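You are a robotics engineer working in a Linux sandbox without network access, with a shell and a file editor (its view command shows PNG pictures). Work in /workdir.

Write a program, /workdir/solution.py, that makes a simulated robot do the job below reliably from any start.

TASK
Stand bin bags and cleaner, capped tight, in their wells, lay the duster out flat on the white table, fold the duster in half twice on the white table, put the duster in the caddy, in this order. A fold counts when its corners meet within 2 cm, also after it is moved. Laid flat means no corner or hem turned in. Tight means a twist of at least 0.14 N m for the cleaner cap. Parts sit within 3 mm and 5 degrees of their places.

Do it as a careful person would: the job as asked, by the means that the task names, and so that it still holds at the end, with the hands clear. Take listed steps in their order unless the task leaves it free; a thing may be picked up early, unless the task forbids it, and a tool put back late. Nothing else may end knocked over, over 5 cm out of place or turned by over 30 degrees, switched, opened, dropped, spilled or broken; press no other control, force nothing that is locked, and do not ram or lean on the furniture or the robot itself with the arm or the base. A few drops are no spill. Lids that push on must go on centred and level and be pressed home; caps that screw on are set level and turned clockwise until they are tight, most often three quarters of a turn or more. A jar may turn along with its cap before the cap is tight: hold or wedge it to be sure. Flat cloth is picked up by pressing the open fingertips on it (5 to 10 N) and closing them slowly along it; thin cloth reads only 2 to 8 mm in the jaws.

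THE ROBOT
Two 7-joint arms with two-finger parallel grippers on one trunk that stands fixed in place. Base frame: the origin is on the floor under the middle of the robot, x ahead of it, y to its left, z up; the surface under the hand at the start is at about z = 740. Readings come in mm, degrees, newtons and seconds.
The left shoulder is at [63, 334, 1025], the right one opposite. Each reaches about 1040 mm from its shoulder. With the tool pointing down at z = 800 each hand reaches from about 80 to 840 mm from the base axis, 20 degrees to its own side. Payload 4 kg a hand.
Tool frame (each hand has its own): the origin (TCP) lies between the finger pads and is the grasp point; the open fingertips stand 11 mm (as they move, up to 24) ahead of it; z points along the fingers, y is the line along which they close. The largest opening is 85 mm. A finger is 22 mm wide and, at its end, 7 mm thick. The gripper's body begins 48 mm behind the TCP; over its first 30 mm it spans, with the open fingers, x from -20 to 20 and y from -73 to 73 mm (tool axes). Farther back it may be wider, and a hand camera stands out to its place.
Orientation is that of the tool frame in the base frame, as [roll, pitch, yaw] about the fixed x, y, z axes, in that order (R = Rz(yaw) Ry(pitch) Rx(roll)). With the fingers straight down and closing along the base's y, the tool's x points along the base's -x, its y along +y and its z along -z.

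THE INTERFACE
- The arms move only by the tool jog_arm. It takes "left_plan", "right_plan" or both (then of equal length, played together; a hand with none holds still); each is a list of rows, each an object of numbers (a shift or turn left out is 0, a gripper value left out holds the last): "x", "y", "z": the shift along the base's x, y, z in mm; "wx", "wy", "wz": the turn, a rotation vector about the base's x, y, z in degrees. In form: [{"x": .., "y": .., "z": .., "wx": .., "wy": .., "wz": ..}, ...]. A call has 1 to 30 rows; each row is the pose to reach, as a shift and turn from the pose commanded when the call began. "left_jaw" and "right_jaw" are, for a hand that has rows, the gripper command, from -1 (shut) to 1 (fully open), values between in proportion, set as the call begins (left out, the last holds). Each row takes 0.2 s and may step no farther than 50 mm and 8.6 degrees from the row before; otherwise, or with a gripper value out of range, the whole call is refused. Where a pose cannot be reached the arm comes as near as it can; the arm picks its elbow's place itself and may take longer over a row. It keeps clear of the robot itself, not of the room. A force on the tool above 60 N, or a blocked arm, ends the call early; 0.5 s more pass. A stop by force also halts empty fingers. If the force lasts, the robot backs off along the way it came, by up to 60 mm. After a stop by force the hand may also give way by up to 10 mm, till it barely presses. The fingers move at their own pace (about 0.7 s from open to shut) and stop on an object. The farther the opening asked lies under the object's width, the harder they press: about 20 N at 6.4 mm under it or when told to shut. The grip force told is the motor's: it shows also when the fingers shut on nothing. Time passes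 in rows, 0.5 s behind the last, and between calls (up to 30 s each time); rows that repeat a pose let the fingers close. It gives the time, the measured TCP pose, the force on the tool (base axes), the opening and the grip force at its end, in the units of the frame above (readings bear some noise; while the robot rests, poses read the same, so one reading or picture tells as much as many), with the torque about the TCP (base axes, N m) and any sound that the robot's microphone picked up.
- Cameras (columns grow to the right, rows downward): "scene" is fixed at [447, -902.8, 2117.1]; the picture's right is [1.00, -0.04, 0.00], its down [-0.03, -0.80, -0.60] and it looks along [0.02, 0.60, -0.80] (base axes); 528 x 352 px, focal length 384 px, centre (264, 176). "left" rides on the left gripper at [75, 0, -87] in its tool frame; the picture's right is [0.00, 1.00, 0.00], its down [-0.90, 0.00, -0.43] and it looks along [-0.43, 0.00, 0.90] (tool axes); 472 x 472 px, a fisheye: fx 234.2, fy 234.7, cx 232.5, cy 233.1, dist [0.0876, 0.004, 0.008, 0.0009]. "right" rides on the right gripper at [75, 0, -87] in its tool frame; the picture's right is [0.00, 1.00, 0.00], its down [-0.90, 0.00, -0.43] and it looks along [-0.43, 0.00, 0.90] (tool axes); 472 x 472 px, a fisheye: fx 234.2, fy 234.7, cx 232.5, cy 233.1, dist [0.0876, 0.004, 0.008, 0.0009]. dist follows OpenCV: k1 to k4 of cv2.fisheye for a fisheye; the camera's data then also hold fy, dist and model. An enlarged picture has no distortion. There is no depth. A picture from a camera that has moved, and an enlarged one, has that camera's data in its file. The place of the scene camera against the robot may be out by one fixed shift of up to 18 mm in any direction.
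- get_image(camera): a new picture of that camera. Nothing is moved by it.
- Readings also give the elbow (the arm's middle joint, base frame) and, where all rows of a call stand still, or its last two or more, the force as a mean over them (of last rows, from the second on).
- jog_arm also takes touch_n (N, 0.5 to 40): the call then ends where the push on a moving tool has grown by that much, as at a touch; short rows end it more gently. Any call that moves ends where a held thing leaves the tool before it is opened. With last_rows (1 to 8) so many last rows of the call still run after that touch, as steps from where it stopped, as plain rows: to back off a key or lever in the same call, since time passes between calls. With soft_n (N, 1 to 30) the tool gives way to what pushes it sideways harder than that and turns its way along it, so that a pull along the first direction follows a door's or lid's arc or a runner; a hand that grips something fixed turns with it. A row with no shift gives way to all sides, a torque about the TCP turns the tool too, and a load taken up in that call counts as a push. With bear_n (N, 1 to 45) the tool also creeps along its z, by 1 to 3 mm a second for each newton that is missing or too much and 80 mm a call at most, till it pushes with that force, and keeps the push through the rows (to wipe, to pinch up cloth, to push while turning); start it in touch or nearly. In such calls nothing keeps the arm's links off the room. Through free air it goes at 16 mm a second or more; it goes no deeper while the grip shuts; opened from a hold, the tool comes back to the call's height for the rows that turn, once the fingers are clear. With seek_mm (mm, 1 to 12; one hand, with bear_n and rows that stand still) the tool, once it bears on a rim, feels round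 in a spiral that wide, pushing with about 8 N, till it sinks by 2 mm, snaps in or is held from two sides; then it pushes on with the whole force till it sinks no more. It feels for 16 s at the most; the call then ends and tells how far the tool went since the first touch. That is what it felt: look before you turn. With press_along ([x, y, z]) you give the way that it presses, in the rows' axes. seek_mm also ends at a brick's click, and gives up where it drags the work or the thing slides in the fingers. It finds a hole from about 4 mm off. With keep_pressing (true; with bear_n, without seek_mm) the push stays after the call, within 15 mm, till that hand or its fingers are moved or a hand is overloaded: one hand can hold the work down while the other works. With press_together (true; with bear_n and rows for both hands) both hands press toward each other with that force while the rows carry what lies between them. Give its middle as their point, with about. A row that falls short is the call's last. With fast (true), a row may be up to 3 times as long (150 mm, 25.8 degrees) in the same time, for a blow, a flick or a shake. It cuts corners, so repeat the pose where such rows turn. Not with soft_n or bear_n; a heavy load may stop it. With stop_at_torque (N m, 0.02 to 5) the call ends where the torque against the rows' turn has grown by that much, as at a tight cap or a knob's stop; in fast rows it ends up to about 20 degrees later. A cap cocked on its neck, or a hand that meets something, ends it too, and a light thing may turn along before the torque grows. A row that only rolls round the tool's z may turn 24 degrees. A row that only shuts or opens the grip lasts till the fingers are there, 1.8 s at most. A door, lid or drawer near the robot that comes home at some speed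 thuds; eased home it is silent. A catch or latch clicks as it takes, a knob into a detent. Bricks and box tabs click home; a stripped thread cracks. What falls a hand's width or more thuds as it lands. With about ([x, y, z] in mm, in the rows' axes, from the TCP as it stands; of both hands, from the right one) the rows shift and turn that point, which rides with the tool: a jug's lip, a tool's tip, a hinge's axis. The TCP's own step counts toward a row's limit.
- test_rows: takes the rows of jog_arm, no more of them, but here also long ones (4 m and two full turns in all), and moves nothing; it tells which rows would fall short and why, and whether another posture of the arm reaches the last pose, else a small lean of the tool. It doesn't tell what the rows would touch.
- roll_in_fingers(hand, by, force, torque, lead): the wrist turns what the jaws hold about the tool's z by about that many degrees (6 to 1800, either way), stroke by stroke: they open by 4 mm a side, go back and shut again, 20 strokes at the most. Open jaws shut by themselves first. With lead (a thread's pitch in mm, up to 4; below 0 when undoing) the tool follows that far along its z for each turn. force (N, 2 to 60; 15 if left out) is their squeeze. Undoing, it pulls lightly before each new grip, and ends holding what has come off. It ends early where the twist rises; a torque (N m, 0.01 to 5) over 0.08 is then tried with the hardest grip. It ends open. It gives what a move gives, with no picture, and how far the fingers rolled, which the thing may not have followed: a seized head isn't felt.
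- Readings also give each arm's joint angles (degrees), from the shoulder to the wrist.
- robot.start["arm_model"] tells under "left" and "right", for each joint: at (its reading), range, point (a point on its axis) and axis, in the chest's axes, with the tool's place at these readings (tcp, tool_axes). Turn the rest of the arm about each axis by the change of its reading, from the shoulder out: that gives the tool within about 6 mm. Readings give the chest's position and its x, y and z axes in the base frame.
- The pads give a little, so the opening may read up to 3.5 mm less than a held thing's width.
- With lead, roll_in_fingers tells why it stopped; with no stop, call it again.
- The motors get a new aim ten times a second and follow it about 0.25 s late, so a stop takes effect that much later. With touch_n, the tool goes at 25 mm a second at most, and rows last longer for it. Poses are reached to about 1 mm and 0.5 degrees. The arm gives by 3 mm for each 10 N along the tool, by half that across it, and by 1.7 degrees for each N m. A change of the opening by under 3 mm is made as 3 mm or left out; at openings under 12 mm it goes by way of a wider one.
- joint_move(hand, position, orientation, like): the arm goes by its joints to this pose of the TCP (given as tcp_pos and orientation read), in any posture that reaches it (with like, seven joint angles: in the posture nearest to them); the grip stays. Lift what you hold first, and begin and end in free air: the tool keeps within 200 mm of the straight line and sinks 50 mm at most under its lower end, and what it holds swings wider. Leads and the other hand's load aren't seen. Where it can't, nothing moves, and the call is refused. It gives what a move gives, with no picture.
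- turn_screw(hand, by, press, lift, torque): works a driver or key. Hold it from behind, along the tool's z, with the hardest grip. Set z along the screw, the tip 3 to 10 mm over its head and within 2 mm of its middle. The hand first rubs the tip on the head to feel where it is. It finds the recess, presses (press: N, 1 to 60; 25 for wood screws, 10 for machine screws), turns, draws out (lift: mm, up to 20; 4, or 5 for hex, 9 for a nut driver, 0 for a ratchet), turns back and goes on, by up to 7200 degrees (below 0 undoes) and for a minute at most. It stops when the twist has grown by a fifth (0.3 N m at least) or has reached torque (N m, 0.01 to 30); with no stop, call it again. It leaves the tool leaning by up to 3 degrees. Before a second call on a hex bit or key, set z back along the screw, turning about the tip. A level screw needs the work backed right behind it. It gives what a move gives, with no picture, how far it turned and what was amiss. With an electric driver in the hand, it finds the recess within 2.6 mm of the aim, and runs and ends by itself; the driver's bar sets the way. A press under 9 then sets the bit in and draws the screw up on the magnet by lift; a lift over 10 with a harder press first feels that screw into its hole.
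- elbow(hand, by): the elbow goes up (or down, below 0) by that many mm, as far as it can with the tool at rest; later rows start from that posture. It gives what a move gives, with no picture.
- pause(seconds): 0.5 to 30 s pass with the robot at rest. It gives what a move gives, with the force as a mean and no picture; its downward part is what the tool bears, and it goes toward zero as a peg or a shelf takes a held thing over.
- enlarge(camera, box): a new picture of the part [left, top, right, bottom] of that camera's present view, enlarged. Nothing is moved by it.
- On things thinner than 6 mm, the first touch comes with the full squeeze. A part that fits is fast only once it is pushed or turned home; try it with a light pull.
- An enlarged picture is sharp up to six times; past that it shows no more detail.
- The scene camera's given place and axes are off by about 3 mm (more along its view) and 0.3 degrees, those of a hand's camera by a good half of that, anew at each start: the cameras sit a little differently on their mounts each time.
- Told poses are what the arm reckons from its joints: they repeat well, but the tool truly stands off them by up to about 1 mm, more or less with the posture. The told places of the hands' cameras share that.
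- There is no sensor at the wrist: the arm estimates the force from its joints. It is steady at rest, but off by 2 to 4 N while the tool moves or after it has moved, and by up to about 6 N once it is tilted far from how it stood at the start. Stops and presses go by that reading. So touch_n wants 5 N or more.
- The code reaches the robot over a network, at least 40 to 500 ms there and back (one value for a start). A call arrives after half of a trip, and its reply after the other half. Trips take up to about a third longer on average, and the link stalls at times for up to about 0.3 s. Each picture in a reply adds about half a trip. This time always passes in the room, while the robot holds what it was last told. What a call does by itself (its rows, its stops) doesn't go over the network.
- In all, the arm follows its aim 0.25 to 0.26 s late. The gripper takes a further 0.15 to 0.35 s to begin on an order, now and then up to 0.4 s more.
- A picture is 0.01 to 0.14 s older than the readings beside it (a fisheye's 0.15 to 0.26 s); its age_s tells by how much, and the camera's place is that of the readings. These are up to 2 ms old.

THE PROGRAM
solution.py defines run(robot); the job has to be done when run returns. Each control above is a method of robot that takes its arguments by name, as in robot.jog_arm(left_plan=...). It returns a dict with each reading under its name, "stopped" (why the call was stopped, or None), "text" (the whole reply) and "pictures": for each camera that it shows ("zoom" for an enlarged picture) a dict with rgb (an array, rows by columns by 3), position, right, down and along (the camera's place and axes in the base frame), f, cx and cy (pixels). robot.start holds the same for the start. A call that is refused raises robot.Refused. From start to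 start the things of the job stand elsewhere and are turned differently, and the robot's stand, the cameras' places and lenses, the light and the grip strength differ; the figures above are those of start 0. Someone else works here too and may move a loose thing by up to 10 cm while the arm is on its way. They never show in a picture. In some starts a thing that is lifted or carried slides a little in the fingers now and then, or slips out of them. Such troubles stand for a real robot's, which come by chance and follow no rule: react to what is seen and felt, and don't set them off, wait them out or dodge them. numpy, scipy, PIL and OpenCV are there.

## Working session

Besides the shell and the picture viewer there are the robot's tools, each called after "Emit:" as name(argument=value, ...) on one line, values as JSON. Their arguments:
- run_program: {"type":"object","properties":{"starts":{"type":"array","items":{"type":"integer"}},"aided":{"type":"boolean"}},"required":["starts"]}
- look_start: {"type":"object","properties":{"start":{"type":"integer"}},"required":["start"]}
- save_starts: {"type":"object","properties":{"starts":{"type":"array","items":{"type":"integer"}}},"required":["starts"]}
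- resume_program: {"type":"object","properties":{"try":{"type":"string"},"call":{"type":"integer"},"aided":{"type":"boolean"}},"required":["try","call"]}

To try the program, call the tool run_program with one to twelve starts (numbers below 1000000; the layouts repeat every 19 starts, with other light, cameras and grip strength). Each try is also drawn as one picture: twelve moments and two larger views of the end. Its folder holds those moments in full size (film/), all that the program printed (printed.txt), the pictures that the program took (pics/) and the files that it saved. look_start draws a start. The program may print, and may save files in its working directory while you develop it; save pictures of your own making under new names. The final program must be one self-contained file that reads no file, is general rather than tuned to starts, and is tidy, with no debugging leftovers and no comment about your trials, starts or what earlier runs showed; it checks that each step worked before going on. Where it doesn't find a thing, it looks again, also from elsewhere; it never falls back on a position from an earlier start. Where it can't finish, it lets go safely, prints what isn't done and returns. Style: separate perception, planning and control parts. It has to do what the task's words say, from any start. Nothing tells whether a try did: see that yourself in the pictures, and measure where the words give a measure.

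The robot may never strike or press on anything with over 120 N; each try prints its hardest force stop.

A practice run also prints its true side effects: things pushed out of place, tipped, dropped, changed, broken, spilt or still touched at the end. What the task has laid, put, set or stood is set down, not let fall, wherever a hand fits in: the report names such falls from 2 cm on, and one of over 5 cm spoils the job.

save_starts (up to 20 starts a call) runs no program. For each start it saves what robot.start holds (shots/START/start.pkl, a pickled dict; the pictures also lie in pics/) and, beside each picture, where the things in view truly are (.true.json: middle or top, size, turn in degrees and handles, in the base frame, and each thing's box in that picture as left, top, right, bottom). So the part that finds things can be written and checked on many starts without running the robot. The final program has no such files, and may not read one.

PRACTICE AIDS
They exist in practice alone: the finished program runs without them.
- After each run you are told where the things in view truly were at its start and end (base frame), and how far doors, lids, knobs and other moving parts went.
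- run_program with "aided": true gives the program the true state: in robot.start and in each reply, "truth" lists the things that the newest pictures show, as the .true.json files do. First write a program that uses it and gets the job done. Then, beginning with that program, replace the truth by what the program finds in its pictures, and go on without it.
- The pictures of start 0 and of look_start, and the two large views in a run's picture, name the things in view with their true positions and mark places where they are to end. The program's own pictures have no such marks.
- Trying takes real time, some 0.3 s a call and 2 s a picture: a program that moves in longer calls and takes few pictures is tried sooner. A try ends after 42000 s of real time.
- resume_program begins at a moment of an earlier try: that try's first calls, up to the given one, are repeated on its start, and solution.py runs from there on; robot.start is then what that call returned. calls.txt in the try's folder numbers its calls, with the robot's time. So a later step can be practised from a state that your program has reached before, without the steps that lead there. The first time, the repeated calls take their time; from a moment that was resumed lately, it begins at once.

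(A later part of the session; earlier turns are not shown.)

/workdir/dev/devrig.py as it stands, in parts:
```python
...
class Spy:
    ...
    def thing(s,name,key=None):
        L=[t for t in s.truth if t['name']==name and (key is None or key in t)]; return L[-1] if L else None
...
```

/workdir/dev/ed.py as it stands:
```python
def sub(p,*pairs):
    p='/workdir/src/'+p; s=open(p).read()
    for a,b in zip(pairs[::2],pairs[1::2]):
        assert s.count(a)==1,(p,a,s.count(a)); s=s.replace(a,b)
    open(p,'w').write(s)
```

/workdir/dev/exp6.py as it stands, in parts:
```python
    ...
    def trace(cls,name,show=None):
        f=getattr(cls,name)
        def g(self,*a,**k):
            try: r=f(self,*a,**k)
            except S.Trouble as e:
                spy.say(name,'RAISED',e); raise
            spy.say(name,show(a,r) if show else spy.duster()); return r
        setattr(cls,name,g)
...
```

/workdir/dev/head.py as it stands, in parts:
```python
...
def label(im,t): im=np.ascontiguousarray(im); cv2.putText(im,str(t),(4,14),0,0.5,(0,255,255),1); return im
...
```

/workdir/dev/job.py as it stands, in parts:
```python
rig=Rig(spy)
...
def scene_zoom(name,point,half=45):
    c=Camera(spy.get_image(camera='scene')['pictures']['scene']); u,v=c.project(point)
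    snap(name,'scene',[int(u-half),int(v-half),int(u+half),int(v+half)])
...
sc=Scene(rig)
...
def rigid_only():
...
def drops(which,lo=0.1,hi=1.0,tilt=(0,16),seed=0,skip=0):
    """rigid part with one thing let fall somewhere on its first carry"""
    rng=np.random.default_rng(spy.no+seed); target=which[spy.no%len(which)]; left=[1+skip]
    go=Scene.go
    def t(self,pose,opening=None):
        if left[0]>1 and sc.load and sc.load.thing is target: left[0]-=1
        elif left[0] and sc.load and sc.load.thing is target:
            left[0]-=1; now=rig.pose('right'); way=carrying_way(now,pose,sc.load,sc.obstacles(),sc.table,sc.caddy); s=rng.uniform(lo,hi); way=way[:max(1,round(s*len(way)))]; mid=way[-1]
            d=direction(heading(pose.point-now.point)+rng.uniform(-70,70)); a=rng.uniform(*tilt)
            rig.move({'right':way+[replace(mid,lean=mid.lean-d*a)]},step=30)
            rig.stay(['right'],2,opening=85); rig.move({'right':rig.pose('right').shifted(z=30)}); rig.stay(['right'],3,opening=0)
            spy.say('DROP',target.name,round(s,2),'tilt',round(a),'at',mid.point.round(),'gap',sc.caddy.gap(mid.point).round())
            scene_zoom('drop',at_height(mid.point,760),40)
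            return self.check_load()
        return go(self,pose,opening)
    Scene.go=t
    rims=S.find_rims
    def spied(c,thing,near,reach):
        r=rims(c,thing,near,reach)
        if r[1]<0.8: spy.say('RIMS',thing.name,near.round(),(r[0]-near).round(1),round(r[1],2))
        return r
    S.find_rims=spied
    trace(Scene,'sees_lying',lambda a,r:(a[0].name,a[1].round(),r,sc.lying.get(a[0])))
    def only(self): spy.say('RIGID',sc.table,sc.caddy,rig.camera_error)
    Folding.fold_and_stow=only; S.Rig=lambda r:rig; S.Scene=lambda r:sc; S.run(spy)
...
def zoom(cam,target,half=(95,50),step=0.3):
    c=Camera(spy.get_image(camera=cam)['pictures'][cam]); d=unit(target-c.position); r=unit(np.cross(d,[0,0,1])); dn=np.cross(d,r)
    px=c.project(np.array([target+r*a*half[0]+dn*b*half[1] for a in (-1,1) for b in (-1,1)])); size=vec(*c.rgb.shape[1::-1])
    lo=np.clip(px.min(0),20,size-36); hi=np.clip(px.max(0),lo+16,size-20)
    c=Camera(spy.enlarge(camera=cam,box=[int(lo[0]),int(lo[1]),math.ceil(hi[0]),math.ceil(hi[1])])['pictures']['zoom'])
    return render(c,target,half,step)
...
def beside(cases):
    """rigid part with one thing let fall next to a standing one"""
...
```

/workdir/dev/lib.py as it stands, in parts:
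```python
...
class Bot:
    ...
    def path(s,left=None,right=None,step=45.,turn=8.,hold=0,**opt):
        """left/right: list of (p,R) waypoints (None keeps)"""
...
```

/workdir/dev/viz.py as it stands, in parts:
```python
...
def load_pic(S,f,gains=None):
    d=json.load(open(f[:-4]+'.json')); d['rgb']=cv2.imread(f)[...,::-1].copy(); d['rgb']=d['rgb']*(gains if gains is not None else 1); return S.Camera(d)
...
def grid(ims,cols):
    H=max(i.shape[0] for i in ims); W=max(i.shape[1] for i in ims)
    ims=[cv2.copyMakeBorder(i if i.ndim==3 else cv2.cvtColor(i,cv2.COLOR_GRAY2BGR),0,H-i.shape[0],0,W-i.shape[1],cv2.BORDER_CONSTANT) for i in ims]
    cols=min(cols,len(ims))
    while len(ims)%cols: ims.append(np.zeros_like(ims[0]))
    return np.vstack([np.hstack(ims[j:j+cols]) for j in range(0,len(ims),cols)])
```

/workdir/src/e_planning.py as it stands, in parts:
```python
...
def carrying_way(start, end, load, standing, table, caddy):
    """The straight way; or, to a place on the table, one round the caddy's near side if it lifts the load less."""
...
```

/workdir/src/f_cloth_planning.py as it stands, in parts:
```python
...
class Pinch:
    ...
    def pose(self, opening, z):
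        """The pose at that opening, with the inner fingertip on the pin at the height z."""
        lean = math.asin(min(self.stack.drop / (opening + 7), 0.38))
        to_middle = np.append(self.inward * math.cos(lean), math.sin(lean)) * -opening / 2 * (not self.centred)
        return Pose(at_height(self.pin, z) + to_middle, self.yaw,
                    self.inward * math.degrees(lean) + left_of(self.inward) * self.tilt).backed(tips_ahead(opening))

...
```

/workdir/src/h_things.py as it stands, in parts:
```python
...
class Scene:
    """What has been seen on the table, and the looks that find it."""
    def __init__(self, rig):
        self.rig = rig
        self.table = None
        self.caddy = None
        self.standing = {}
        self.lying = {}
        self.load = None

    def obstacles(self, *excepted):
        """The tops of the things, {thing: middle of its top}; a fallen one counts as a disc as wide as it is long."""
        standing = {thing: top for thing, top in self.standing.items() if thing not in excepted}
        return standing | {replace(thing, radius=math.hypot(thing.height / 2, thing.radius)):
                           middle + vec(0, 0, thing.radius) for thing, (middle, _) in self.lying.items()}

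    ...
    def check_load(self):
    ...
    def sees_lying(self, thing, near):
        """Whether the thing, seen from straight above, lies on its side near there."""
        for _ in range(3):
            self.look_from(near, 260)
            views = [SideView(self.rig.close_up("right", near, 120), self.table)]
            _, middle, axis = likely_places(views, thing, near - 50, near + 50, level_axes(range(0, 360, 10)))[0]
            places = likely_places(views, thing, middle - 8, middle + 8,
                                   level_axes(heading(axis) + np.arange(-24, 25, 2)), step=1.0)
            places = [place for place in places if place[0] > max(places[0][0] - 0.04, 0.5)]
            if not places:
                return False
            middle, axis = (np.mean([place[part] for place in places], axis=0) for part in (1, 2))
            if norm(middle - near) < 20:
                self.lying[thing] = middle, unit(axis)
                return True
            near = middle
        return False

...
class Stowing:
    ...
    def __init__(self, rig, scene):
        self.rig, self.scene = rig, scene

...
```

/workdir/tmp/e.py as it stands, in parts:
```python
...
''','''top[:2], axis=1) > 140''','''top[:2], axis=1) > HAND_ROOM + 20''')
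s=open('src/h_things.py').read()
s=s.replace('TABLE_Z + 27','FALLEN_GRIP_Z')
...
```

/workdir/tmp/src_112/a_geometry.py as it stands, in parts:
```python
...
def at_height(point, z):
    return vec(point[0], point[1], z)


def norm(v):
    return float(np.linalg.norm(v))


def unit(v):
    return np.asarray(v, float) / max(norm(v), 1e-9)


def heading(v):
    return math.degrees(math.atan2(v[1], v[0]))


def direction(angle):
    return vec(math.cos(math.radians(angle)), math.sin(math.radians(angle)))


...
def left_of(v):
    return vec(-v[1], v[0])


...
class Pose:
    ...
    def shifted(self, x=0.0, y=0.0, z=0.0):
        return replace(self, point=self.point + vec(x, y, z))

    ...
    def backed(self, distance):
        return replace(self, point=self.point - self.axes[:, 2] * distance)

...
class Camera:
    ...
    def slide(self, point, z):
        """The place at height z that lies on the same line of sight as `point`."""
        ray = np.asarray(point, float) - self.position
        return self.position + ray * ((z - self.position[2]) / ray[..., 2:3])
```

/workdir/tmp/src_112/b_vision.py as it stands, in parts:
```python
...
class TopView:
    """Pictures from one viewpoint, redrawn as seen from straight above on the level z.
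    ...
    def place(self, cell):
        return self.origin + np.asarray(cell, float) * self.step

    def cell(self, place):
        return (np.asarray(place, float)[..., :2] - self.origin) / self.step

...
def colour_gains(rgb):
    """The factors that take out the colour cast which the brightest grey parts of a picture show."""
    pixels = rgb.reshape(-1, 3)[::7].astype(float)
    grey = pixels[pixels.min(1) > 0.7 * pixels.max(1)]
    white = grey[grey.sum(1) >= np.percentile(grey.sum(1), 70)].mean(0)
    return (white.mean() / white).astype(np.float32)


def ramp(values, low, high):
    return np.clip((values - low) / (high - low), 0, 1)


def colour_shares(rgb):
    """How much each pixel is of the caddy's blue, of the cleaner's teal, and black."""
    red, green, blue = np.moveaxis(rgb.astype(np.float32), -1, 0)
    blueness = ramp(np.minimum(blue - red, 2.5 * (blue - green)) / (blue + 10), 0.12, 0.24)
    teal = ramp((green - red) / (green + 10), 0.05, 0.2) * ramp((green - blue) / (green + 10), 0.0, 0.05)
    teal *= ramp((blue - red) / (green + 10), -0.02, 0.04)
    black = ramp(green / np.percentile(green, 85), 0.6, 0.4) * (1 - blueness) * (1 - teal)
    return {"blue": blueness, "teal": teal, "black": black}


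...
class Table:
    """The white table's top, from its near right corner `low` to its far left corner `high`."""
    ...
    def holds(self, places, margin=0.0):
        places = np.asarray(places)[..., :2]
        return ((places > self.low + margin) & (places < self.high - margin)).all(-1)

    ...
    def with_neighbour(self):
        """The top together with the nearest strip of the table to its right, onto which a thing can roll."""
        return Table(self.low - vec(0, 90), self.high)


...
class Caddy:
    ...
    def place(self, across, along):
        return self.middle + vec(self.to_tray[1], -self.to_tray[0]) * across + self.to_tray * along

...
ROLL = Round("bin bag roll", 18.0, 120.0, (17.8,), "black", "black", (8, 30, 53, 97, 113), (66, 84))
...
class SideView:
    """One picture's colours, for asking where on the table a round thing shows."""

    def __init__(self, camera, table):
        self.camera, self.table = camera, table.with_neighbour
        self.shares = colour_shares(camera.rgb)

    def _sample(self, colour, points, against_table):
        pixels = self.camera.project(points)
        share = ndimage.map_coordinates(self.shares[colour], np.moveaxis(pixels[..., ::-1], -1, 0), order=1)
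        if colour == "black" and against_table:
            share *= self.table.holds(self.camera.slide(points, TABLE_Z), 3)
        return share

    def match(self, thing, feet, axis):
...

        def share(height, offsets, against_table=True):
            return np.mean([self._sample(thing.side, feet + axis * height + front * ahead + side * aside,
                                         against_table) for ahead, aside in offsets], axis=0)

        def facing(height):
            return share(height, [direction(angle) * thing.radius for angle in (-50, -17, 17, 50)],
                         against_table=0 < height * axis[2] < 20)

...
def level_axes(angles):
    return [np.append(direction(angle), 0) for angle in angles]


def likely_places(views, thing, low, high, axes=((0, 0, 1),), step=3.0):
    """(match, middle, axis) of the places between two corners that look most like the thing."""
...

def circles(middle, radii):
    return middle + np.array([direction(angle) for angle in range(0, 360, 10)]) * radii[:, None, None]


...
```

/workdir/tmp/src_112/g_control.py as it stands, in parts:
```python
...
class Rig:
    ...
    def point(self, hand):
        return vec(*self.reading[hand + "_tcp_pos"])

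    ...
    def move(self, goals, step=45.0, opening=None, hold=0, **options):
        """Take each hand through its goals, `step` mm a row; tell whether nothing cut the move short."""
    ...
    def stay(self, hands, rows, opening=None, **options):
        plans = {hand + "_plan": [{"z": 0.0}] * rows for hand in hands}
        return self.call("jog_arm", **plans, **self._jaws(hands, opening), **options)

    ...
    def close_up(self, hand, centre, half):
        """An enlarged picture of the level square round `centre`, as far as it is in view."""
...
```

View /workdir/runs/113_start1808/pics/228_zoom.png

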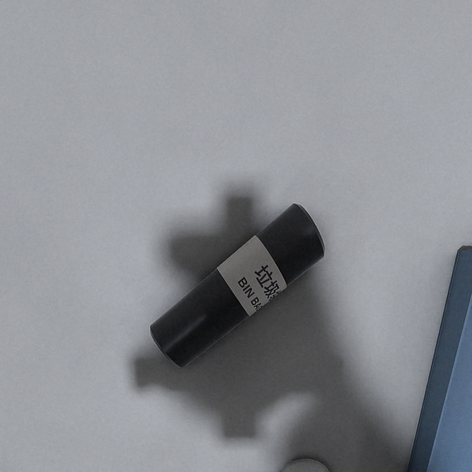

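```bash
cd /workdir && python3 - <<'E'
import sys; sys.path.insert(0,'dev')
from ed import sub
sub('b_vision.py','''def colour_shares(rgb):
    """How much each pixel is of the caddy's blue, of the cleaner's teal, and black."""''','''def colour_shares(rgb, light=1.0):
    """How much each pixel is of the caddy's blue, of the cleaner's teal, and black in that share of the full light."""''')
sub('b_vision.py',"ramp(green / np.percentile(green, 85), 0.6, 0.4)","ramp(green / np.percentile(green, 85) / light, 0.6, 0.4)")
sub('b_vision.py','''    def __init__(self, camera, table):
        self.camera, self.table = camera, table.with_neighbour
        self.shares = colour_shares(camera.rgb)

    def _sample(self, colour, points, against_table):
''','''    def __init__(self, camera, table, light=1.0):
        self.camera, self.table = camera, table.with_neighbour
        self.shares = colour_shares(camera.rgb, light)

    def _sample(self, colour, points, off_table):
        """The colour's share at the points; black seen off the table may be the robot's base, and counts less."""
''')
sub('b_vision.py','''        if colour == "black" and against_table:
            share *= self.table.holds(self.camera.slide(points, TABLE_Z), 3)
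''','''        if colour == "black":
            share *= np.where(self.table.holds(self.camera.slide(points, TABLE_Z), 3), 1, off_table)
''')
sub('b_vision.py','''        def share(height, offsets, against_table=True):
            return np.mean([self._sample(thing.side, feet + axis * height + front * ahead + side * aside,
                                         against_table) for ahead, aside in offsets], axis=0)
''','''        def share(height, offsets, off_table=0.0):
            return np.mean([self._sample(thing.side, feet + axis * height + front * ahead + side * aside, off_table)
                            for ahead, aside in offsets], axis=0)
''')
sub('b_vision.py',"against_table=0 < height * axis[2] < 20)","off_table=float(height >= 20) if axis[2] else 0.5)")
sub('h_things.py','''            views = [SideView(self.rig.close_up("right", near, 120), self.table)]
            _, middle, axis = likely_places(views, thing, near - 50, near + 50, level_axes(range(0, 360, 10)))[0]
            places = likely_places(views, thing, middle - 8, middle + 8,
                                   level_axes(heading(axis) + np.arange(-24, 25, 2)), step=1.0)
            places = [place for place in places if place[0] > max(places[0][0] - 0.04, 0.5)]
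            if not places:
                return False
            middle, axis = (np.mean([place[part] for place in places], axis=0) for part in (1, 2))
            if norm(middle - near) < 20:
                self.lying[thing] = middle, unit(axis)
                return True
            near = middle
''','''            found = find_lying(self.rig.close_up("right", near, 120), thing, near, self.table)
            if found is None:
                return False
            if norm(found[0] - near) < 20:
                self.lying[thing] = found
                return True
            near = found[0]
''')
sub('b_vision.py','''def circles(middle, radii):''','''def find_lying(camera, thing, near, table):
    """The middle and axis of the thing, if it lies near there on its side, in the light or in the hand's shadow."""
    views = [SideView(camera, table, light) for light in (1.1, 0.9, 0.7, 0.55)]
    _, middle, axis = likely_places(views, thing, near - 50, near + 50, level_axes(range(0, 360, 10)))[0]
    places = likely_places(views, thing, middle - 8, middle + 8, level_axes(heading(axis) + np.arange(-24, 25, 2)), 1.0)
    places = [place for place in places if place[0] > max(places[0][0] - 0.04, 0.5)]
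    if not places or not table.with_neighbour.holds(middle, -5):
        return None
    middle, axis = (np.mean([place[part] for place in places], axis=0) for part in (1, 2))
    return middle, unit(axis)


def circles(middle, radii):''')
E
cat > tmp/lying_test.py <<'E'
import sys,os; sys.path.insert(0,'dev')
from head import *
from multiprocessing import Pool
out=pickle.load(open('tmp/lying_set.pkl','rb'))+[('runs/113_start1808/pics/228_zoom.png',vec(555.5,29.8,1020))]
def table_of(d):
    J=[json.load(open(j))['position'] for j in sorted(glob.glob(d+'/pics/*zoom.json'))[:14]]
    p=next(p for p in J if abs(p[2]-1060)<2); low=vec(p[0]-170,p[1]-80); return Table(low,low+TABLE_SIZE)
def one(a):
    i,(f,p)=a; d=os.path.dirname(os.path.dirname(f)); T=table_of(d)
    g=colour_gains(load_pic(S,sorted(glob.glob(d+'/pics/*right.png'))[1]).rgb)
    c=load_pic(S,f,g); near=at_height(p,758); r=find_lying(c,ROLL,near,T)
    views=[SideView(c,T,l) for l in (1.1,.9,.7,.55)]; sc=likely_places(views,ROLL,near-50,near+50,level_axes(range(0,360,10)))[0][0]
    v=TopView([c],p,120,758,1.6); im=np.clip(v.rgb[...,::-1]*1.2,0,255).astype(np.uint8).copy()
    if r is not None:
        m,ax=r; P=np.array([v.cell(m[:2]+ax[:2]*a*60+left_of(ax)*b*18)[::-1] for a,b in ((1,1),(1,-1),(-1,-1),(-1,1))]); cv2.polylines(im,[P.round().astype(np.int32)],True,(0,0,255),1)
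    return label(im[::-1,::-1],f'{i} {sc:.2f}')
with Pool(8) as P: ims=P.map(one,list(enumerate(out)))
cv2.imwrite('tmp/a.png',grid(ims,12))
E
time python3 tmp/lying_test.py
```

```text
real	1m30.696s
user	2m57.574s
sys	0m0.938s
```

View /workdir/tmp/a.png

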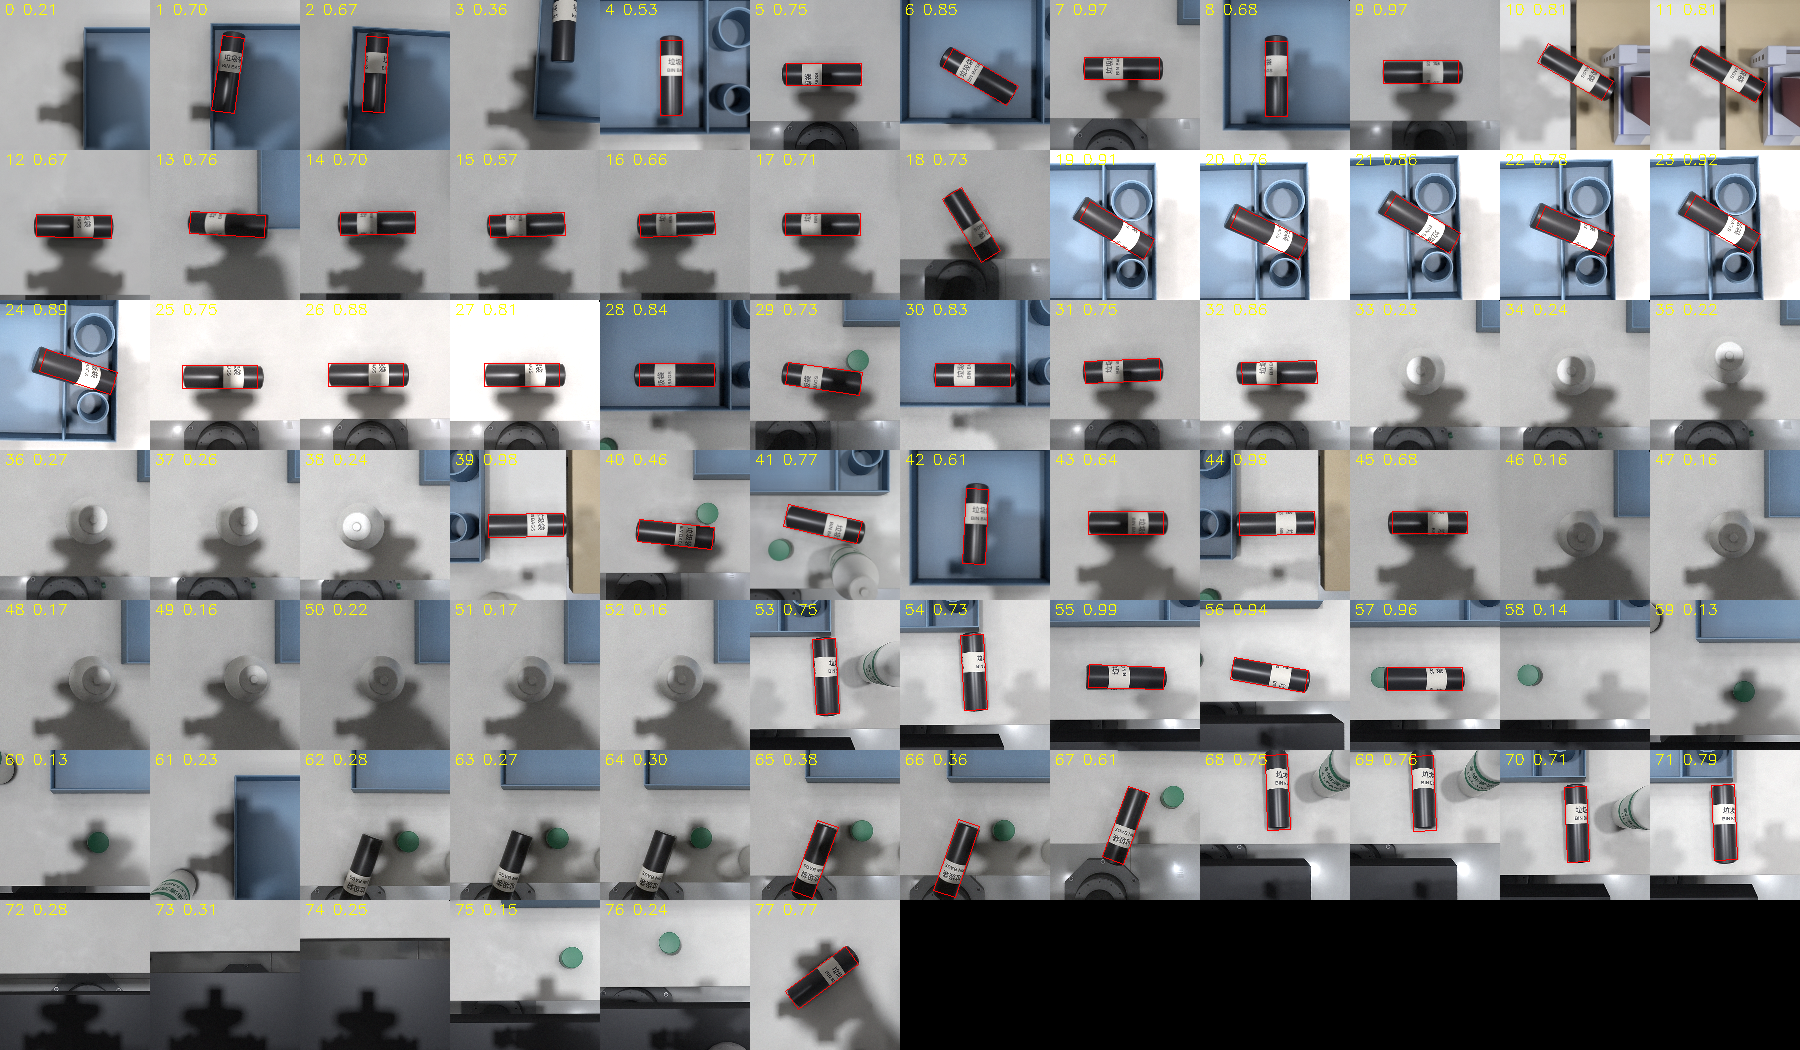

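```bash
cd /workdir && python3 - <<'E'
import sys; sys.path.insert(0,'dev')
from ed import sub
sub('b_vision.py',"near - 50, near + 50, level_axes(range(0, 360, 10)))[0]","near - 70, near + 70, level_axes(range(0, 360, 10)))[0]")
E
for a in "1813 c136 c147" "1817 c72 c90"; do set -- $a; echo $1; sed 's/ # .*//' runs/113_start$1/log.txt | sed -n "/$2 /,/$3 /p" | sed 's/ tz=.*o=/ o=/; s/array//g' | cut -c1-200; done; sed 's/ # .*//' runs/113_start1813/log.txt | sed -n "/c183 /,/c192 /p" | sed 's/ tz=.*o=/ o=/; s/array//g' | cut -c1-200
```

```text
1813
1817
    c72 t=118.6 jog_arm right_jaw=1.0 |r n=8 p=[273.6,-12.5,914.7] f=[0.1,0.5,1.4] o=85.2 g=0.0 j=[46,20,-13,109,6,52,-62]
    c75 t=121.9 jog_arm right_jaw=0.41 |r n=12 p=[348.8,-13.2,914.5] f=[1.4,-1.0,0.8] o=60.5 g=0.0 j=[31,26,-23,101,12,55,1]
    c76 t=127.5 jog_arm touch_n=12 |r n=4 p=[348.3,-12.9,796.0] f=[-0.3,-0.9,-0.2] o=60.5 g=0.1 j=[35,38,-18,108,18,36,-4]
    c77 t=128.3 jog_arm  |r n=1 p=[349.6,-12.8,796.1] f=[-0.1,-1.3,-0.3] o=60.5 g=0.1 j=[36,38,-17,109,18,36,-4]
    c78 t=129.1 jog_arm  |r n=1 p=[348.3,-12.6,796.2] f=[-0.7,-1.5,-0.6] o=60.5 g=0.0 j=[36,38,-17,108,18,37,-4]
    c79 t=129.9 jog_arm  |r n=1 p=[348.4,-12.9,796.0] f=[-0.6,-1.2,0.2] o=60.5 g=0.1 j=[35,38,-18,108,18,36,-4]
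    c80 t=131.7 jog_arm touch_n=10 |r n=1 p=[348.7,-13.1,765.8] f=[0.8,0.0,1.8] o=60.5 g=0.1 j=[37,41,-15,110,20,31,-6]
    c81 t=133.9 jog_arm right_jaw=-1.0 |r n=3 p=[348.4,-13.2,765.7] f=[0.6,0.0,1.8] o=0.0 g=18.0 j=[37,41,-15,110,20,31,-6]
    c82 t=135.7 jog_arm right_jaw=0.36 |r n=2 p=[348.4,-13.2,765.6] f=[0.6,-0.1,1.8] o=58.0 g=0.0 j=[37,41,-15,110,20,31,-6]
[82 t=136 r=107] Trouble: the fingers did not close on the cleaner cap.
    c83 t=137.7 jog_arm  |r n=7 p=[348.4,-12.8,960.8] f=[-1.1,-0.4,1.2] o=58.0 g=0.0 j=[31,23,-23,97,10,62,3]
    c84 t=138.5 jog_arm  |r n=1 p=[348.8,-13.0,999.7] f=[-0.5,-1.0,-0.4] o=58.0 g=0.0 j=[30,20,-24,92,9,69,4]
    c85 t=141.3 joint_move hand=right |r n=0 p=[430.1,-400.4,1050.0] f=[0.3,-0.2,0.0] o=58.0 g=0.0 j=[-18,10,-8,95,1,75,10]
    c86 t=145.5 jog_arm right_jaw=1.0 |r n=13 p=[273.0,-12.0,915.5] f=[-0.4,0.0,0.8] o=84.8 g=0.0 j=[34,22,-29,109,13,52,-70]
[87 t=146 r=113] RIMS cleaner cap [349. -13. 761.] [-15.3  11.    0. ] 0.0
    c88 t=148.1 jog_arm right_jaw=1.0 |r n=9 p=[291.1,-61.9,914.5] f=[0.2,-0.4,0.5] o=84.8 g=0.1 j=[20,20,-37,114,16,51,-26]
[89 t=148 r=115] RIMS cleaner cap [349. -13. 761.] [-16.8 -10.6   0. ] 0.0
    c90 t=151.6 jog_arm right_jaw=1.0 |r n=13 p=[396.9,-427.9,972.8] f=[-0.5,-0.4,0.6] o=84.8 g=0.0 j=[-28,11,-14,109,3,60,13]
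    c183 t=356.0 jog_arm right_jaw=1.0 |r n=16 p=[479.4,72.1,915.3] f=[0.4,-0.1,-0.2] o=85.2 g=0.1 j=[27,48,-36,66,27,74,-61]
[185 t=356 r=278] HOLLOW False
    c186 t=358.7 jog_arm right_jaw=0.41 |r n=9 p=[552.3,70.9,914.1] f=[0.1,0.4,-0.7] o=60.0 g=0.0 j=[24,58,-44,49,36,84,-11]
    c187 t=364.3 jog_arm touch_n=12 |r n=4 p=[553.1,72.6,796.7] f=[0.2,-1.0,-1.8] o=60.0 g=0.1 j=[23,64,-41,58,39,70,-15]
    c188 t=365.0 jog_arm  |r n=1 p=[553.2,72.3,796.5] f=[0.2,-0.9,-1.8] o=60.0 g=0.0 j=[23,64,-41,58,39,70,-15]
    c189 t=365.8 jog_arm  |r n=1 p=[552.2,72.0,796.2] f=[0.6,-1.0,-2.1] o=60.0 g=0.0 j=[24,64,-41,58,39,69,-15]
    c190 t=366.6 jog_arm  |r n=1 p=[553.4,72.2,795.6] f=[0.3,-0.1,-2.5] o=60.0 g=0.0 j=[23,64,-41,58,39,70,-14]
    c191 t=368.3 jog_arm touch_n=10 |r n=1 p=[552.6,72.2,764.8] f=[0.3,-0.3,0.2] o=60.0 g=0.1 j=[24,66,-40,59,40,66,-15]
    c192 t=370.1 jog_arm right_jaw=-1.0 |r n=3 p=[553.0,71.9,765.5] f=[-0.3,0.0,-0.6] o=33.6 g=36.8 j=[24,66,-39,59,40,66,-15]
```

```bash
cd /workdir && cat >> dev/job.py <<'E'
def topples(which):
    """rigid part with one thing let go tilted, just over what is under it, on its first carry"""
    rng=np.random.default_rng(spy.no); target=which[spy.no%len(which)]; left=[1]; go=Scene.go
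    def t(self,pose,opening=None):
        if left[0] and sc.load and sc.load.thing is target:
            left[0]-=1; now=rig.pose('right'); hang=sc.load.hang
            way=carrying_way(now,pose,sc.load,sc.obstacles(),sc.table,sc.caddy); way=way[:max(1,round(rng.uniform(0.2,0.9)*len(way)))]; mid=way[-1]
            foot=mid.shifted(z=-hang+8); d=direction(heading(sc.caddy.tray+vec(-40,60)-mid.point[:2])+rng.uniform(-60,60)); a=rng.uniform(30,36)
            rig.move({'right':way+[replace(foot,lean=-d*a*s).backed(hang) for s in (.33,.66,1)]},step=30)
            rig.stay(['right'],2,opening=85); rig.move({'right':[rig.pose('right').backed(60),rig.pose('right').backed(60).at(980)]}); rig.stay(['right'],3,opening=0)
            spy.say('DROP',target.name,'at',mid.point.round(),'gap',sc.caddy.gap(mid.point).round()); scene_zoom('drop',at_height(mid.point,760),40)
            return self.check_load()
        return go(self,pose,opening)
    Scene.go=t
    trace(Scene,'sees_lying',lambda a,r:(a[0].name,a[1].round(),r,sc.lying.get(a[0]))); rigid_only()
E
cat > tmp/trials.py <<'E'
exec(open('/workdir/dev/job.py').read())
n=spy.no
if n<1000: rigid_only()
elif n<1811: beside(['cap','capup','roll','lane','tray','captray'])
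else: topples([ROLL,BOTTLE,CAPPED])
E
```

```text
(no output)
```

Emit:
run_program(starts=[1808,1820,1821,1822,1823,1824,1825,1826,1827,1828,1829,1830], aided=true)

```text
start 1808: the program ran to its end; ended at 700 s after 331 calls; force stops 0; side effects: none; picture: runs/114_start1808/film.png
truly, at the start (base frame, mm): cleaner bottle middle [306.0, -490.0, 810.0], turned -30.0 degrees; bin bag roll middle [300.0, -104.0, 800.0], turned 133.0 degrees; cleaner cap middle [272.0, -233.0, 750.0], turned 137.0 degrees; duster middle [369.0, 335.0, 761.0], its own corners [[269.0, 266.0, 758.0], [385.0, 249.0, 749.0], [390.0, 304.0, 790.0], [366.0, 487.0, 743.0]], 32% lying open; white table top [490.0, 40.0, 740.0], turned -90.0 degrees; caddy top [470.0, -230.0, 744.0], turned -90.0 degrees; caddy middle [470.0, -270.0, 762.0], turned -90.0 degrees
truly, at the end (base frame, mm): cleaner bottle middle [520.0, -382.0, 814.0], turned -166.0 degrees; bin bag roll middle [414.0, -382.0, 804.0], turned -38.0 degrees; cleaner cap middle [520.0, -382.0, 881.0], turned 54.0 degrees; duster middle [369.0, 335.0, 761.0], its own corners [[269.0, 266.0, 758.0], [385.0, 249.0, 749.0], [390.0, 304.0, 790.0], [366.0, 487.0, 743.0]], 32% lying open; white table top [490.0, 40.0, 740.0], turned -90.0 degrees; caddy top [470.0, -230.0, 744.0], turned -90.0 degrees; caddy middle [470.0, -270.0, 762.0], turned -90.0 degrees; order thirteen bag middle [610.0, -700.0, 868.0], turned -87.0 degrees; rag middle [420.0, -729.0, 752.0], its own corners [[375.0, -664.0, 743.0], [370.0, -675.0, 749.0], [348.0, -680.0, 743.0], [362.0, -669.0, 758.0]], 31% lying open

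start 1820: the program ran to its end; ended at 572 s after 330 calls; force stops 0; side effects: none; picture: runs/114_start1820/film.png
truly, at the start (base frame, mm): cleaner bottle middle [534.0, -470.0, 810.0], turned 79.0 degrees; bin bag roll middle [508.0, -242.0, 800.0], turned 61.0 degrees; cleaner cap middle [518.0, -24.0, 750.0], turned -141.0 degrees; duster middle [637.0, 404.0, 761.0], its own corners [[525.0, 452.0, 751.0], [625.0, 305.0, 745.0], [634.0, 338.0, 803.0], [678.0, 548.0, 743.0]], 32% lying open; white table top [690.0, 40.0, 740.0], turned -90.0 degrees; caddy top [670.0, -230.0, 744.0], turned -90.0 degrees; caddy middle [670.0, -270.0, 762.0], turned -90.0 degrees
truly, at the end (base frame, mm): cleaner bottle middle [721.0, -382.0, 814.0], turned 88.0 degrees; bin bag roll middle [616.0, -382.0, 804.0], turned -44.0 degrees; cleaner cap middle [721.0, -382.0, 881.0], turned -55.0 degrees; duster middle [637.0, 404.0, 761.0], its own corners [[525.0, 452.0, 751.0], [625.0, 305.0, 745.0], [634.0, 338.0, 803.0], [678.0, 548.0, 743.0]], 32% lying open; white table top [690.0, 40.0, 740.0], turned -90.0 degrees; caddy top [670.0, -230.0, 744.0], turned -90.0 degrees; caddy middle [670.0, -270.0, 762.0], turned -90.0 degrees

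start 1821: the program ran to its end; ended at 678 s after 381 calls; force stops 0; side effects: none; picture: runs/114_start1821/film.png
truly, at the start (base frame, mm): cleaner bottle middle [455.0, -404.0, 810.0], turned 114.0 degrees; bin bag roll middle [440.0, -482.0, 800.0], turned -100.0 degrees; cleaner cap middle [469.0, -298.0, 750.0], turned 47.0 degrees; duster middle [671.0, 268.0, 761.0], its own corners [[555.0, 311.0, 751.0], [660.0, 168.0, 745.0], [661.0, 194.0, 791.0], [730.0, 407.0, 743.0]], 32% lying open; white table top [690.0, -10.0, 740.0], turned -90.0 degrees; caddy top [670.0, -280.0, 744.0], turned -90.0 degrees; caddy middle [670.0, -320.0, 762.0], turned -90.0 degrees
truly, at the end (base frame, mm): cleaner bottle middle [721.0, -432.0, 814.0], turned -15.0 degrees; bin bag roll middle [616.0, -432.0, 804.0], turned -59.0 degrees; cleaner cap middle [721.0, -432.0, 881.0], turned 3.0 degrees; duster middle [671.0, 268.0, 761.0], its own corners [[555.0, 311.0, 751.0], [660.0, 168.0, 745.0], [661.0, 194.0, 791.0], [730.0, 407.0, 743.0]], 32% lying open; white table top [690.0, -10.0, 740.0], turned -90.0 degrees; caddy top [670.0, -280.0, 744.0], turned -90.0 degrees; caddy middle [670.0, -320.0, 762.0], turned -90.0 degrees

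start 1822: the program ran to its end; ended at 581 s after 310 calls; force stops 0; side effects: none; picture: runs/114_start1822/film.png
truly, at the start (base frame, mm): cleaner bottle middle [335.0, -302.0, 810.0], turned 12.0 degrees; bin bag roll middle [339.0, -447.0, 800.0], turned 56.0 degrees; cleaner cap middle [339.0, -373.0, 750.0], turned -52.0 degrees; duster middle [461.0, 337.0, 761.0], its own corners [[360.0, 269.0, 757.0], [476.0, 253.0, 748.0], [480.0, 304.0, 792.0], [456.0, 489.0, 743.0]], 31% lying open; white table top [540.0, 40.0, 740.0], turned -90.0 degrees; caddy top [520.0, -230.0, 744.0], turned -90.0 degrees; caddy middle [520.0, -270.0, 762.0], turned -90.0 degrees
truly, at the end (base frame, mm): cleaner bottle middle [571.0, -382.0, 814.0], turned 136.0 degrees; bin bag roll middle [465.0, -382.0, 804.0], turned -4.0 degrees; cleaner cap middle [571.0, -382.0, 881.0], turned -143.0 degrees; duster middle [461.0, 337.0, 761.0], its own corners [[360.0, 269.0, 757.0], [476.0, 252.0, 748.0], [480.0, 304.0, 792.0], [456.0, 489.0, 743.0]], 31% lying open; white table top [540.0, 40.0, 740.0], turned -90.0 degrees; caddy top [520.0, -230.0, 744.0], turned -90.0 degrees; caddy middle [520.0, -270.0, 762.0], turned -90.0 degrees; order thirteen bag middle [660.0, -700.0, 868.0], turned -87.0 degrees; rag middle [470.0, -729.0, 752.0], its own corners [[425.0, -664.0, 743.0], [420.0, -675.0, 749.0], [398.0, -680.0, 743.0], [412.0, -669.0, 758.0]], 31% lying open

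start 1823: the program ran to its end; ended at 445 s after 274 calls; force stops 0; side effects: none; picture: runs/114_start1823/film.png
truly, at the start (base frame, mm): cleaner bottle middle [392.0, -294.0, 810.0], turned 120.0 degrees; bin bag roll middle [402.0, -70.0, 800.0], turned -179.0 degrees; cleaner cap middle [363.0, -468.0, 750.0], turned -158.0 degrees; duster middle [605.0, 329.0, 758.0], its own corners [[485.0, 289.0, 763.0], [594.0, 242.0, 748.0], [757.0, 299.0, 753.0], [633.0, 481.0, 743.0]], 39% lying open; white table top [590.0, 40.0, 740.0], turned -90.0 degrees; caddy top [570.0, -230.0, 744.0], turned -90.0 degrees; caddy middle [570.0, -270.0, 762.0], turned -90.0 degrees
truly, at the end (base frame, mm): cleaner bottle middle [620.0, -382.0, 814.0], turned -52.0 degrees; bin bag roll middle [515.0, -382.0, 804.0], turned 61.0 degrees; cleaner cap middle [620.0, -382.0, 881.0], turned 150.0 degrees; duster middle [605.0, 329.0, 758.0], its own corners [[485.0, 289.0, 763.0], [594.0, 242.0, 748.0], [757.0, 299.0, 753.0], [633.0, 481.0, 743.0]], 39% lying open; white table top [590.0, 40.0, 740.0], turned -90.0 degrees; caddy top [570.0, -230.0, 744.0], turned -90.0 degrees; caddy middle [570.0, -270.0, 762.0], turned -90.0 degrees

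start 1824: the program ran to its end; ended at 476 s after 268 calls; force stops 0; side effects: none; picture: runs/114_start1824/film.png
truly, at the start (base frame, mm): cleaner bottle middle [416.0, -391.0, 810.0], turned 164.0 degrees; bin bag roll middle [462.0, -21.0, 800.0], turned -177.0 degrees; cleaner cap middle [428.0, -115.0, 750.0], turned 123.0 degrees; duster middle [631.0, 435.0, 761.0], its own corners [[515.0, 393.0, 761.0], [624.0, 345.0, 748.0], [640.0, 396.0, 794.0], [670.0, 582.0, 743.0]], 31% lying open; white table top [640.0, 90.0, 740.0], turned -90.0 degrees; caddy top [620.0, -180.0, 744.0], turned -90.0 degrees; caddy middle [620.0, -220.0, 762.0], turned -90.0 degrees
truly, at the end (base frame, mm): cleaner bottle middle [672.0, -332.0, 814.0], turned 27.0 degrees; bin bag roll middle [567.0, -332.0, 804.0], turned -154.0 degrees; cleaner cap middle [672.0, -332.0, 881.0], turned 41.0 degrees; duster middle [631.0, 435.0, 761.0], its own corners [[515.0, 393.0, 761.0], [624.0, 345.0, 748.0], [640.0, 396.0, 794.0], [670.0, 582.0, 743.0]], 31% lying open; white table top [640.0, 90.0, 740.0], turned -90.0 degrees; caddy top [621.0, -180.0, 744.0], turned -90.0 degrees; caddy middle [621.0, -220.0, 762.0], turned -90.0 degrees; rag middle [570.0, -679.0, 752.0], its own corners [[525.0, -614.0, 743.0], [520.0, -626.0, 749.0], [498.0, -631.0, 743.0], [512.0, -619.0, 758.0]], 31% lying open

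start 1825: the program ran to its end; ended at 400 s after 233 calls; force stops 0; side effects: none; picture: runs/114_start1825/film.png
truly, at the start (base frame, mm): cleaner bottle middle [336.0, -506.0, 810.0], turned 162.0 degrees; bin bag roll middle [316.0, -121.0, 800.0], turned 118.0 degrees; cleaner cap middle [328.0, -226.0, 750.0], turned -66.0 degrees; duster middle [457.0, 269.0, 761.0], its own corners [[342.0, 227.0, 769.0], [453.0, 182.0, 748.0], [472.0, 230.0, 788.0], [485.0, 421.0, 743.0]], 31% lying open; white table top [540.0, -60.0, 740.0], turned -90.0 degrees; caddy top [520.0, -330.0, 744.0], turned -90.0 degrees; caddy middle [520.0, -370.0, 762.0], turned -90.0 degrees
truly, at the end (base frame, mm): cleaner bottle middle [571.0, -482.0, 814.0], turned 32.0 degrees; bin bag roll middle [465.0, -482.0, 804.0], turned -17.0 degrees; cleaner cap middle [571.0, -482.0, 881.0], turned -123.0 degrees; duster middle [457.0, 269.0, 761.0], its own corners [[342.0, 227.0, 769.0], [453.0, 182.0, 748.0], [472.0, 230.0, 788.0], [485.0, 421.0, 743.0]], 31% lying open; white table top [540.0, -60.0, 740.0], turned -90.0 degrees; caddy top [520.0, -330.0, 744.0], turned -90.0 degrees; caddy middle [520.0, -370.0, 762.0], turned -90.0 degrees

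start 1826: the program ran to its end; ended at 527 s after 293 calls; force stops 0; side effects: none; picture: runs/114_start1826/film.png
truly, at the start (base frame, mm): cleaner bottle middle [352.0, -329.0, 810.0], turned -67.0 degrees; bin bag roll middle [316.0, -453.0, 800.0], turned 58.0 degrees; cleaner cap middle [359.0, -180.0, 750.0], turned 40.0 degrees; duster middle [439.0, 295.0, 760.0], its own corners [[356.0, 382.0, 752.0], [387.0, 206.0, 746.0], [418.0, 232.0, 792.0], [533.0, 409.0, 743.0]], 34% lying open; white table top [540.0, 40.0, 740.0], turned -90.0 degrees; caddy top [520.0, -230.0, 744.0], turned -90.0 degrees; caddy middle [520.0, -270.0, 762.0], turned -90.0 degrees
truly, at the end (base frame, mm): cleaner bottle middle [570.0, -382.0, 814.0], turned 44.0 degrees; bin bag roll middle [465.0, -382.0, 804.0], turned -1.0 degrees; cleaner cap middle [570.0, -382.0, 881.0], turned -124.0 degrees; duster middle [439.0, 295.0, 760.0], its own corners [[356.0, 382.0, 752.0], [387.0, 206.0, 746.0], [418.0, 232.0, 792.0], [533.0, 409.0, 743.0]], 34% lying open; white table top [540.0, 40.0, 740.0], turned -90.0 degrees; caddy top [520.0, -230.0, 744.0], turned -90.0 degrees; caddy middle [520.0, -270.0, 762.0], turned -90.0 degrees; order thirteen bag middle [660.0, -700.0, 868.0], turned -87.0 degrees; rag middle [470.0, -729.0, 752.0], its own corners [[425.0, -664.0, 743.0], [420.0, -675.0, 749.0], [398.0, -680.0, 743.0], [412.0, -669.0, 758.0]], 31% lying open

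start 1827: the program ran to its end; ended at 640 s after 322 calls; force stops 0; side effects: none; picture: runs/114_start1827/film.png
truly, at the start (base frame, mm): cleaner bottle middle [306.0, -490.0, 810.0], turned -30.0 degrees; bin bag roll middle [300.0, -104.0, 800.0], turned 133.0 degrees; cleaner cap middle [272.0, -233.0, 750.0], turned 137.0 degrees; duster middle [370.0, 335.0, 761.0], its own corners [[269.0, 266.0, 758.0], [385.0, 249.0, 749.0], [390.0, 304.0, 790.0], [366.0, 487.0, 743.0]], 32% lying open; white table top [490.0, 40.0, 740.0], turned -90.0 degrees; caddy top [470.0, -230.0, 744.0], turned -90.0 degrees; caddy middle [470.0, -270.0, 762.0], turned -90.0 degrees
truly, at the end (base frame, mm): cleaner bottle middle [520.0, -382.0, 814.0], turned -164.0 degrees; bin bag roll middle [415.0, -382.0, 804.0], turned 108.0 degrees; cleaner cap middle [520.0, -382.0, 881.0], turned 111.0 degrees; duster middle [370.0, 335.0, 761.0], its own corners [[269.0, 266.0, 758.0], [385.0, 249.0, 749.0], [390.0, 304.0, 790.0], [366.0, 487.0, 743.0]], 32% lying open; white table top [490.0, 40.0, 740.0], turned -90.0 degrees; caddy top [470.0, -230.0, 744.0], turned -90.0 degrees; caddy middle [470.0, -270.0, 762.0], turned -90.0 degrees; order thirteen bag middle [610.0, -700.0, 868.0], turned -87.0 degrees; rag middle [420.0, -729.0, 752.0], its own corners [[375.0, -664.0, 743.0], [370.0, -676.0, 749.0], [348.0, -681.0, 743.0], [362.0, -669.0, 758.0]], 31% lying open

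start 1828: the program ran to its end; ended at 472 s after 268 calls; force stops 0; side effects: none; picture: runs/114_start1828/film.png
truly, at the start (base frame, mm): cleaner bottle middle [441.0, -301.0, 810.0], turned -83.0 degrees; bin bag roll middle [455.0, -72.0, 800.0], turned -163.0 degrees; cleaner cap middle [479.0, -210.0, 750.0], turned 174.0 degrees; duster middle [691.0, 376.0, 760.0], its own corners [[586.0, 439.0, 751.0], [661.0, 276.0, 745.0], [685.0, 309.0, 791.0], [766.0, 504.0, 743.0]], 33% lying open; white table top [690.0, 40.0, 740.0], turned -90.0 degrees; caddy top [670.0, -230.0, 744.0], turned -90.0 degrees; caddy middle [670.0, -270.0, 762.0], turned -90.0 degrees
truly, at the end (base frame, mm): cleaner bottle middle [719.0, -382.0, 814.0], turned 87.0 degrees; bin bag roll middle [615.0, -382.0, 804.0], turned 78.0 degrees; cleaner cap middle [719.0, -382.0, 881.0], turned 123.0 degrees; duster middle [691.0, 376.0, 760.0], its own corners [[586.0, 439.0, 751.0], [661.0, 276.0, 745.0], [685.0, 309.0, 791.0], [766.0, 504.0, 743.0]], 33% lying open; white table top [690.0, 40.0, 740.0], turned -90.0 degrees; caddy top [670.0, -230.0, 744.0], turned -90.0 degrees; caddy middle [670.0, -270.0, 762.0], turned -90.0 degrees

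start 1829: the program ran to its end; ended at 507 s after 276 calls; force stops 0; side effects: none; picture: runs/114_start1829/film.png
truly, at the start (base frame, mm): cleaner bottle middle [438.0, -538.0, 810.0], turned -85.0 degrees; bin bag roll middle [459.0, -314.0, 800.0], turned -133.0 degrees; cleaner cap middle [410.0, -116.0, 750.0], turned -6.0 degrees; duster middle [589.0, 292.0, 761.0], its own corners [[483.0, 233.0, 760.0], [598.0, 205.0, 748.0], [610.0, 256.0, 786.0], [594.0, 445.0, 743.0]], 31% lying open; white table top [640.0, -60.0, 740.0], turned -90.0 degrees; caddy top [620.0, -330.0, 744.0], turned -90.0 degrees; caddy middle [620.0, -370.0, 762.0], turned -90.0 degrees
truly, at the end (base frame, mm): cleaner bottle middle [670.0, -482.0, 814.0], turned 42.0 degrees; bin bag roll middle [564.0, -482.0, 804.0], turned 137.0 degrees; cleaner cap middle [670.0, -482.0, 881.0], turned 177.0 degrees; duster middle [589.0, 292.0, 761.0], its own corners [[483.0, 233.0, 760.0], [598.0, 205.0, 748.0], [610.0, 256.0, 786.0], [594.0, 445.0, 743.0]], 31% lying open; white table top [640.0, -60.0, 740.0], turned -90.0 degrees; caddy top [620.0, -330.0, 744.0], turned -90.0 degrees; caddy middle [620.0, -370.0, 762.0], turned -90.0 degrees

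start 1830: the program ran to its end; ended at 499 s after 266 calls; force stops 0; side effects: none; picture: runs/114_start1830/film.png
truly, at the start (base frame, mm): cleaner bottle middle [465.0, -279.0, 810.0], turned -141.0 degrees; bin bag roll middle [503.0, -60.0, 800.0], turned 11.0 degrees; cleaner cap middle [614.0, -504.0, 750.0], turned 117.0 degrees; duster middle [602.0, 275.0, 761.0], its own corners [[485.0, 328.0, 746.0], [567.0, 188.0, 746.0], [575.0, 216.0, 805.0], [674.0, 410.0, 745.0]], 32% lying open; white table top [690.0, 40.0, 740.0], turned -90.0 degrees; caddy top [670.0, -230.0, 744.0], turned -90.0 degrees; caddy middle [670.0, -270.0, 762.0], turned -90.0 degrees
truly, at the end (base frame, mm): cleaner bottle middle [720.0, -383.0, 814.0], turned 98.0 degrees; bin bag roll middle [616.0, -383.0, 804.0], turned 36.0 degrees; cleaner cap middle [720.0, -383.0, 881.0], turned 127.0 degrees; duster middle [602.0, 275.0, 761.0], its own corners [[485.0, 328.0, 746.0], [567.0, 188.0, 746.0], [575.0, 216.0, 805.0], [674.0, 410.0, 745.0]], 32% lying open; white table top [690.0, 40.0, 740.0], turned -90.0 degrees; caddy top [670.0, -230.0, 744.0], turned -90.0 degrees; caddy middle [670.0, -270.0, 762.0], turned -90.0 degrees
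```

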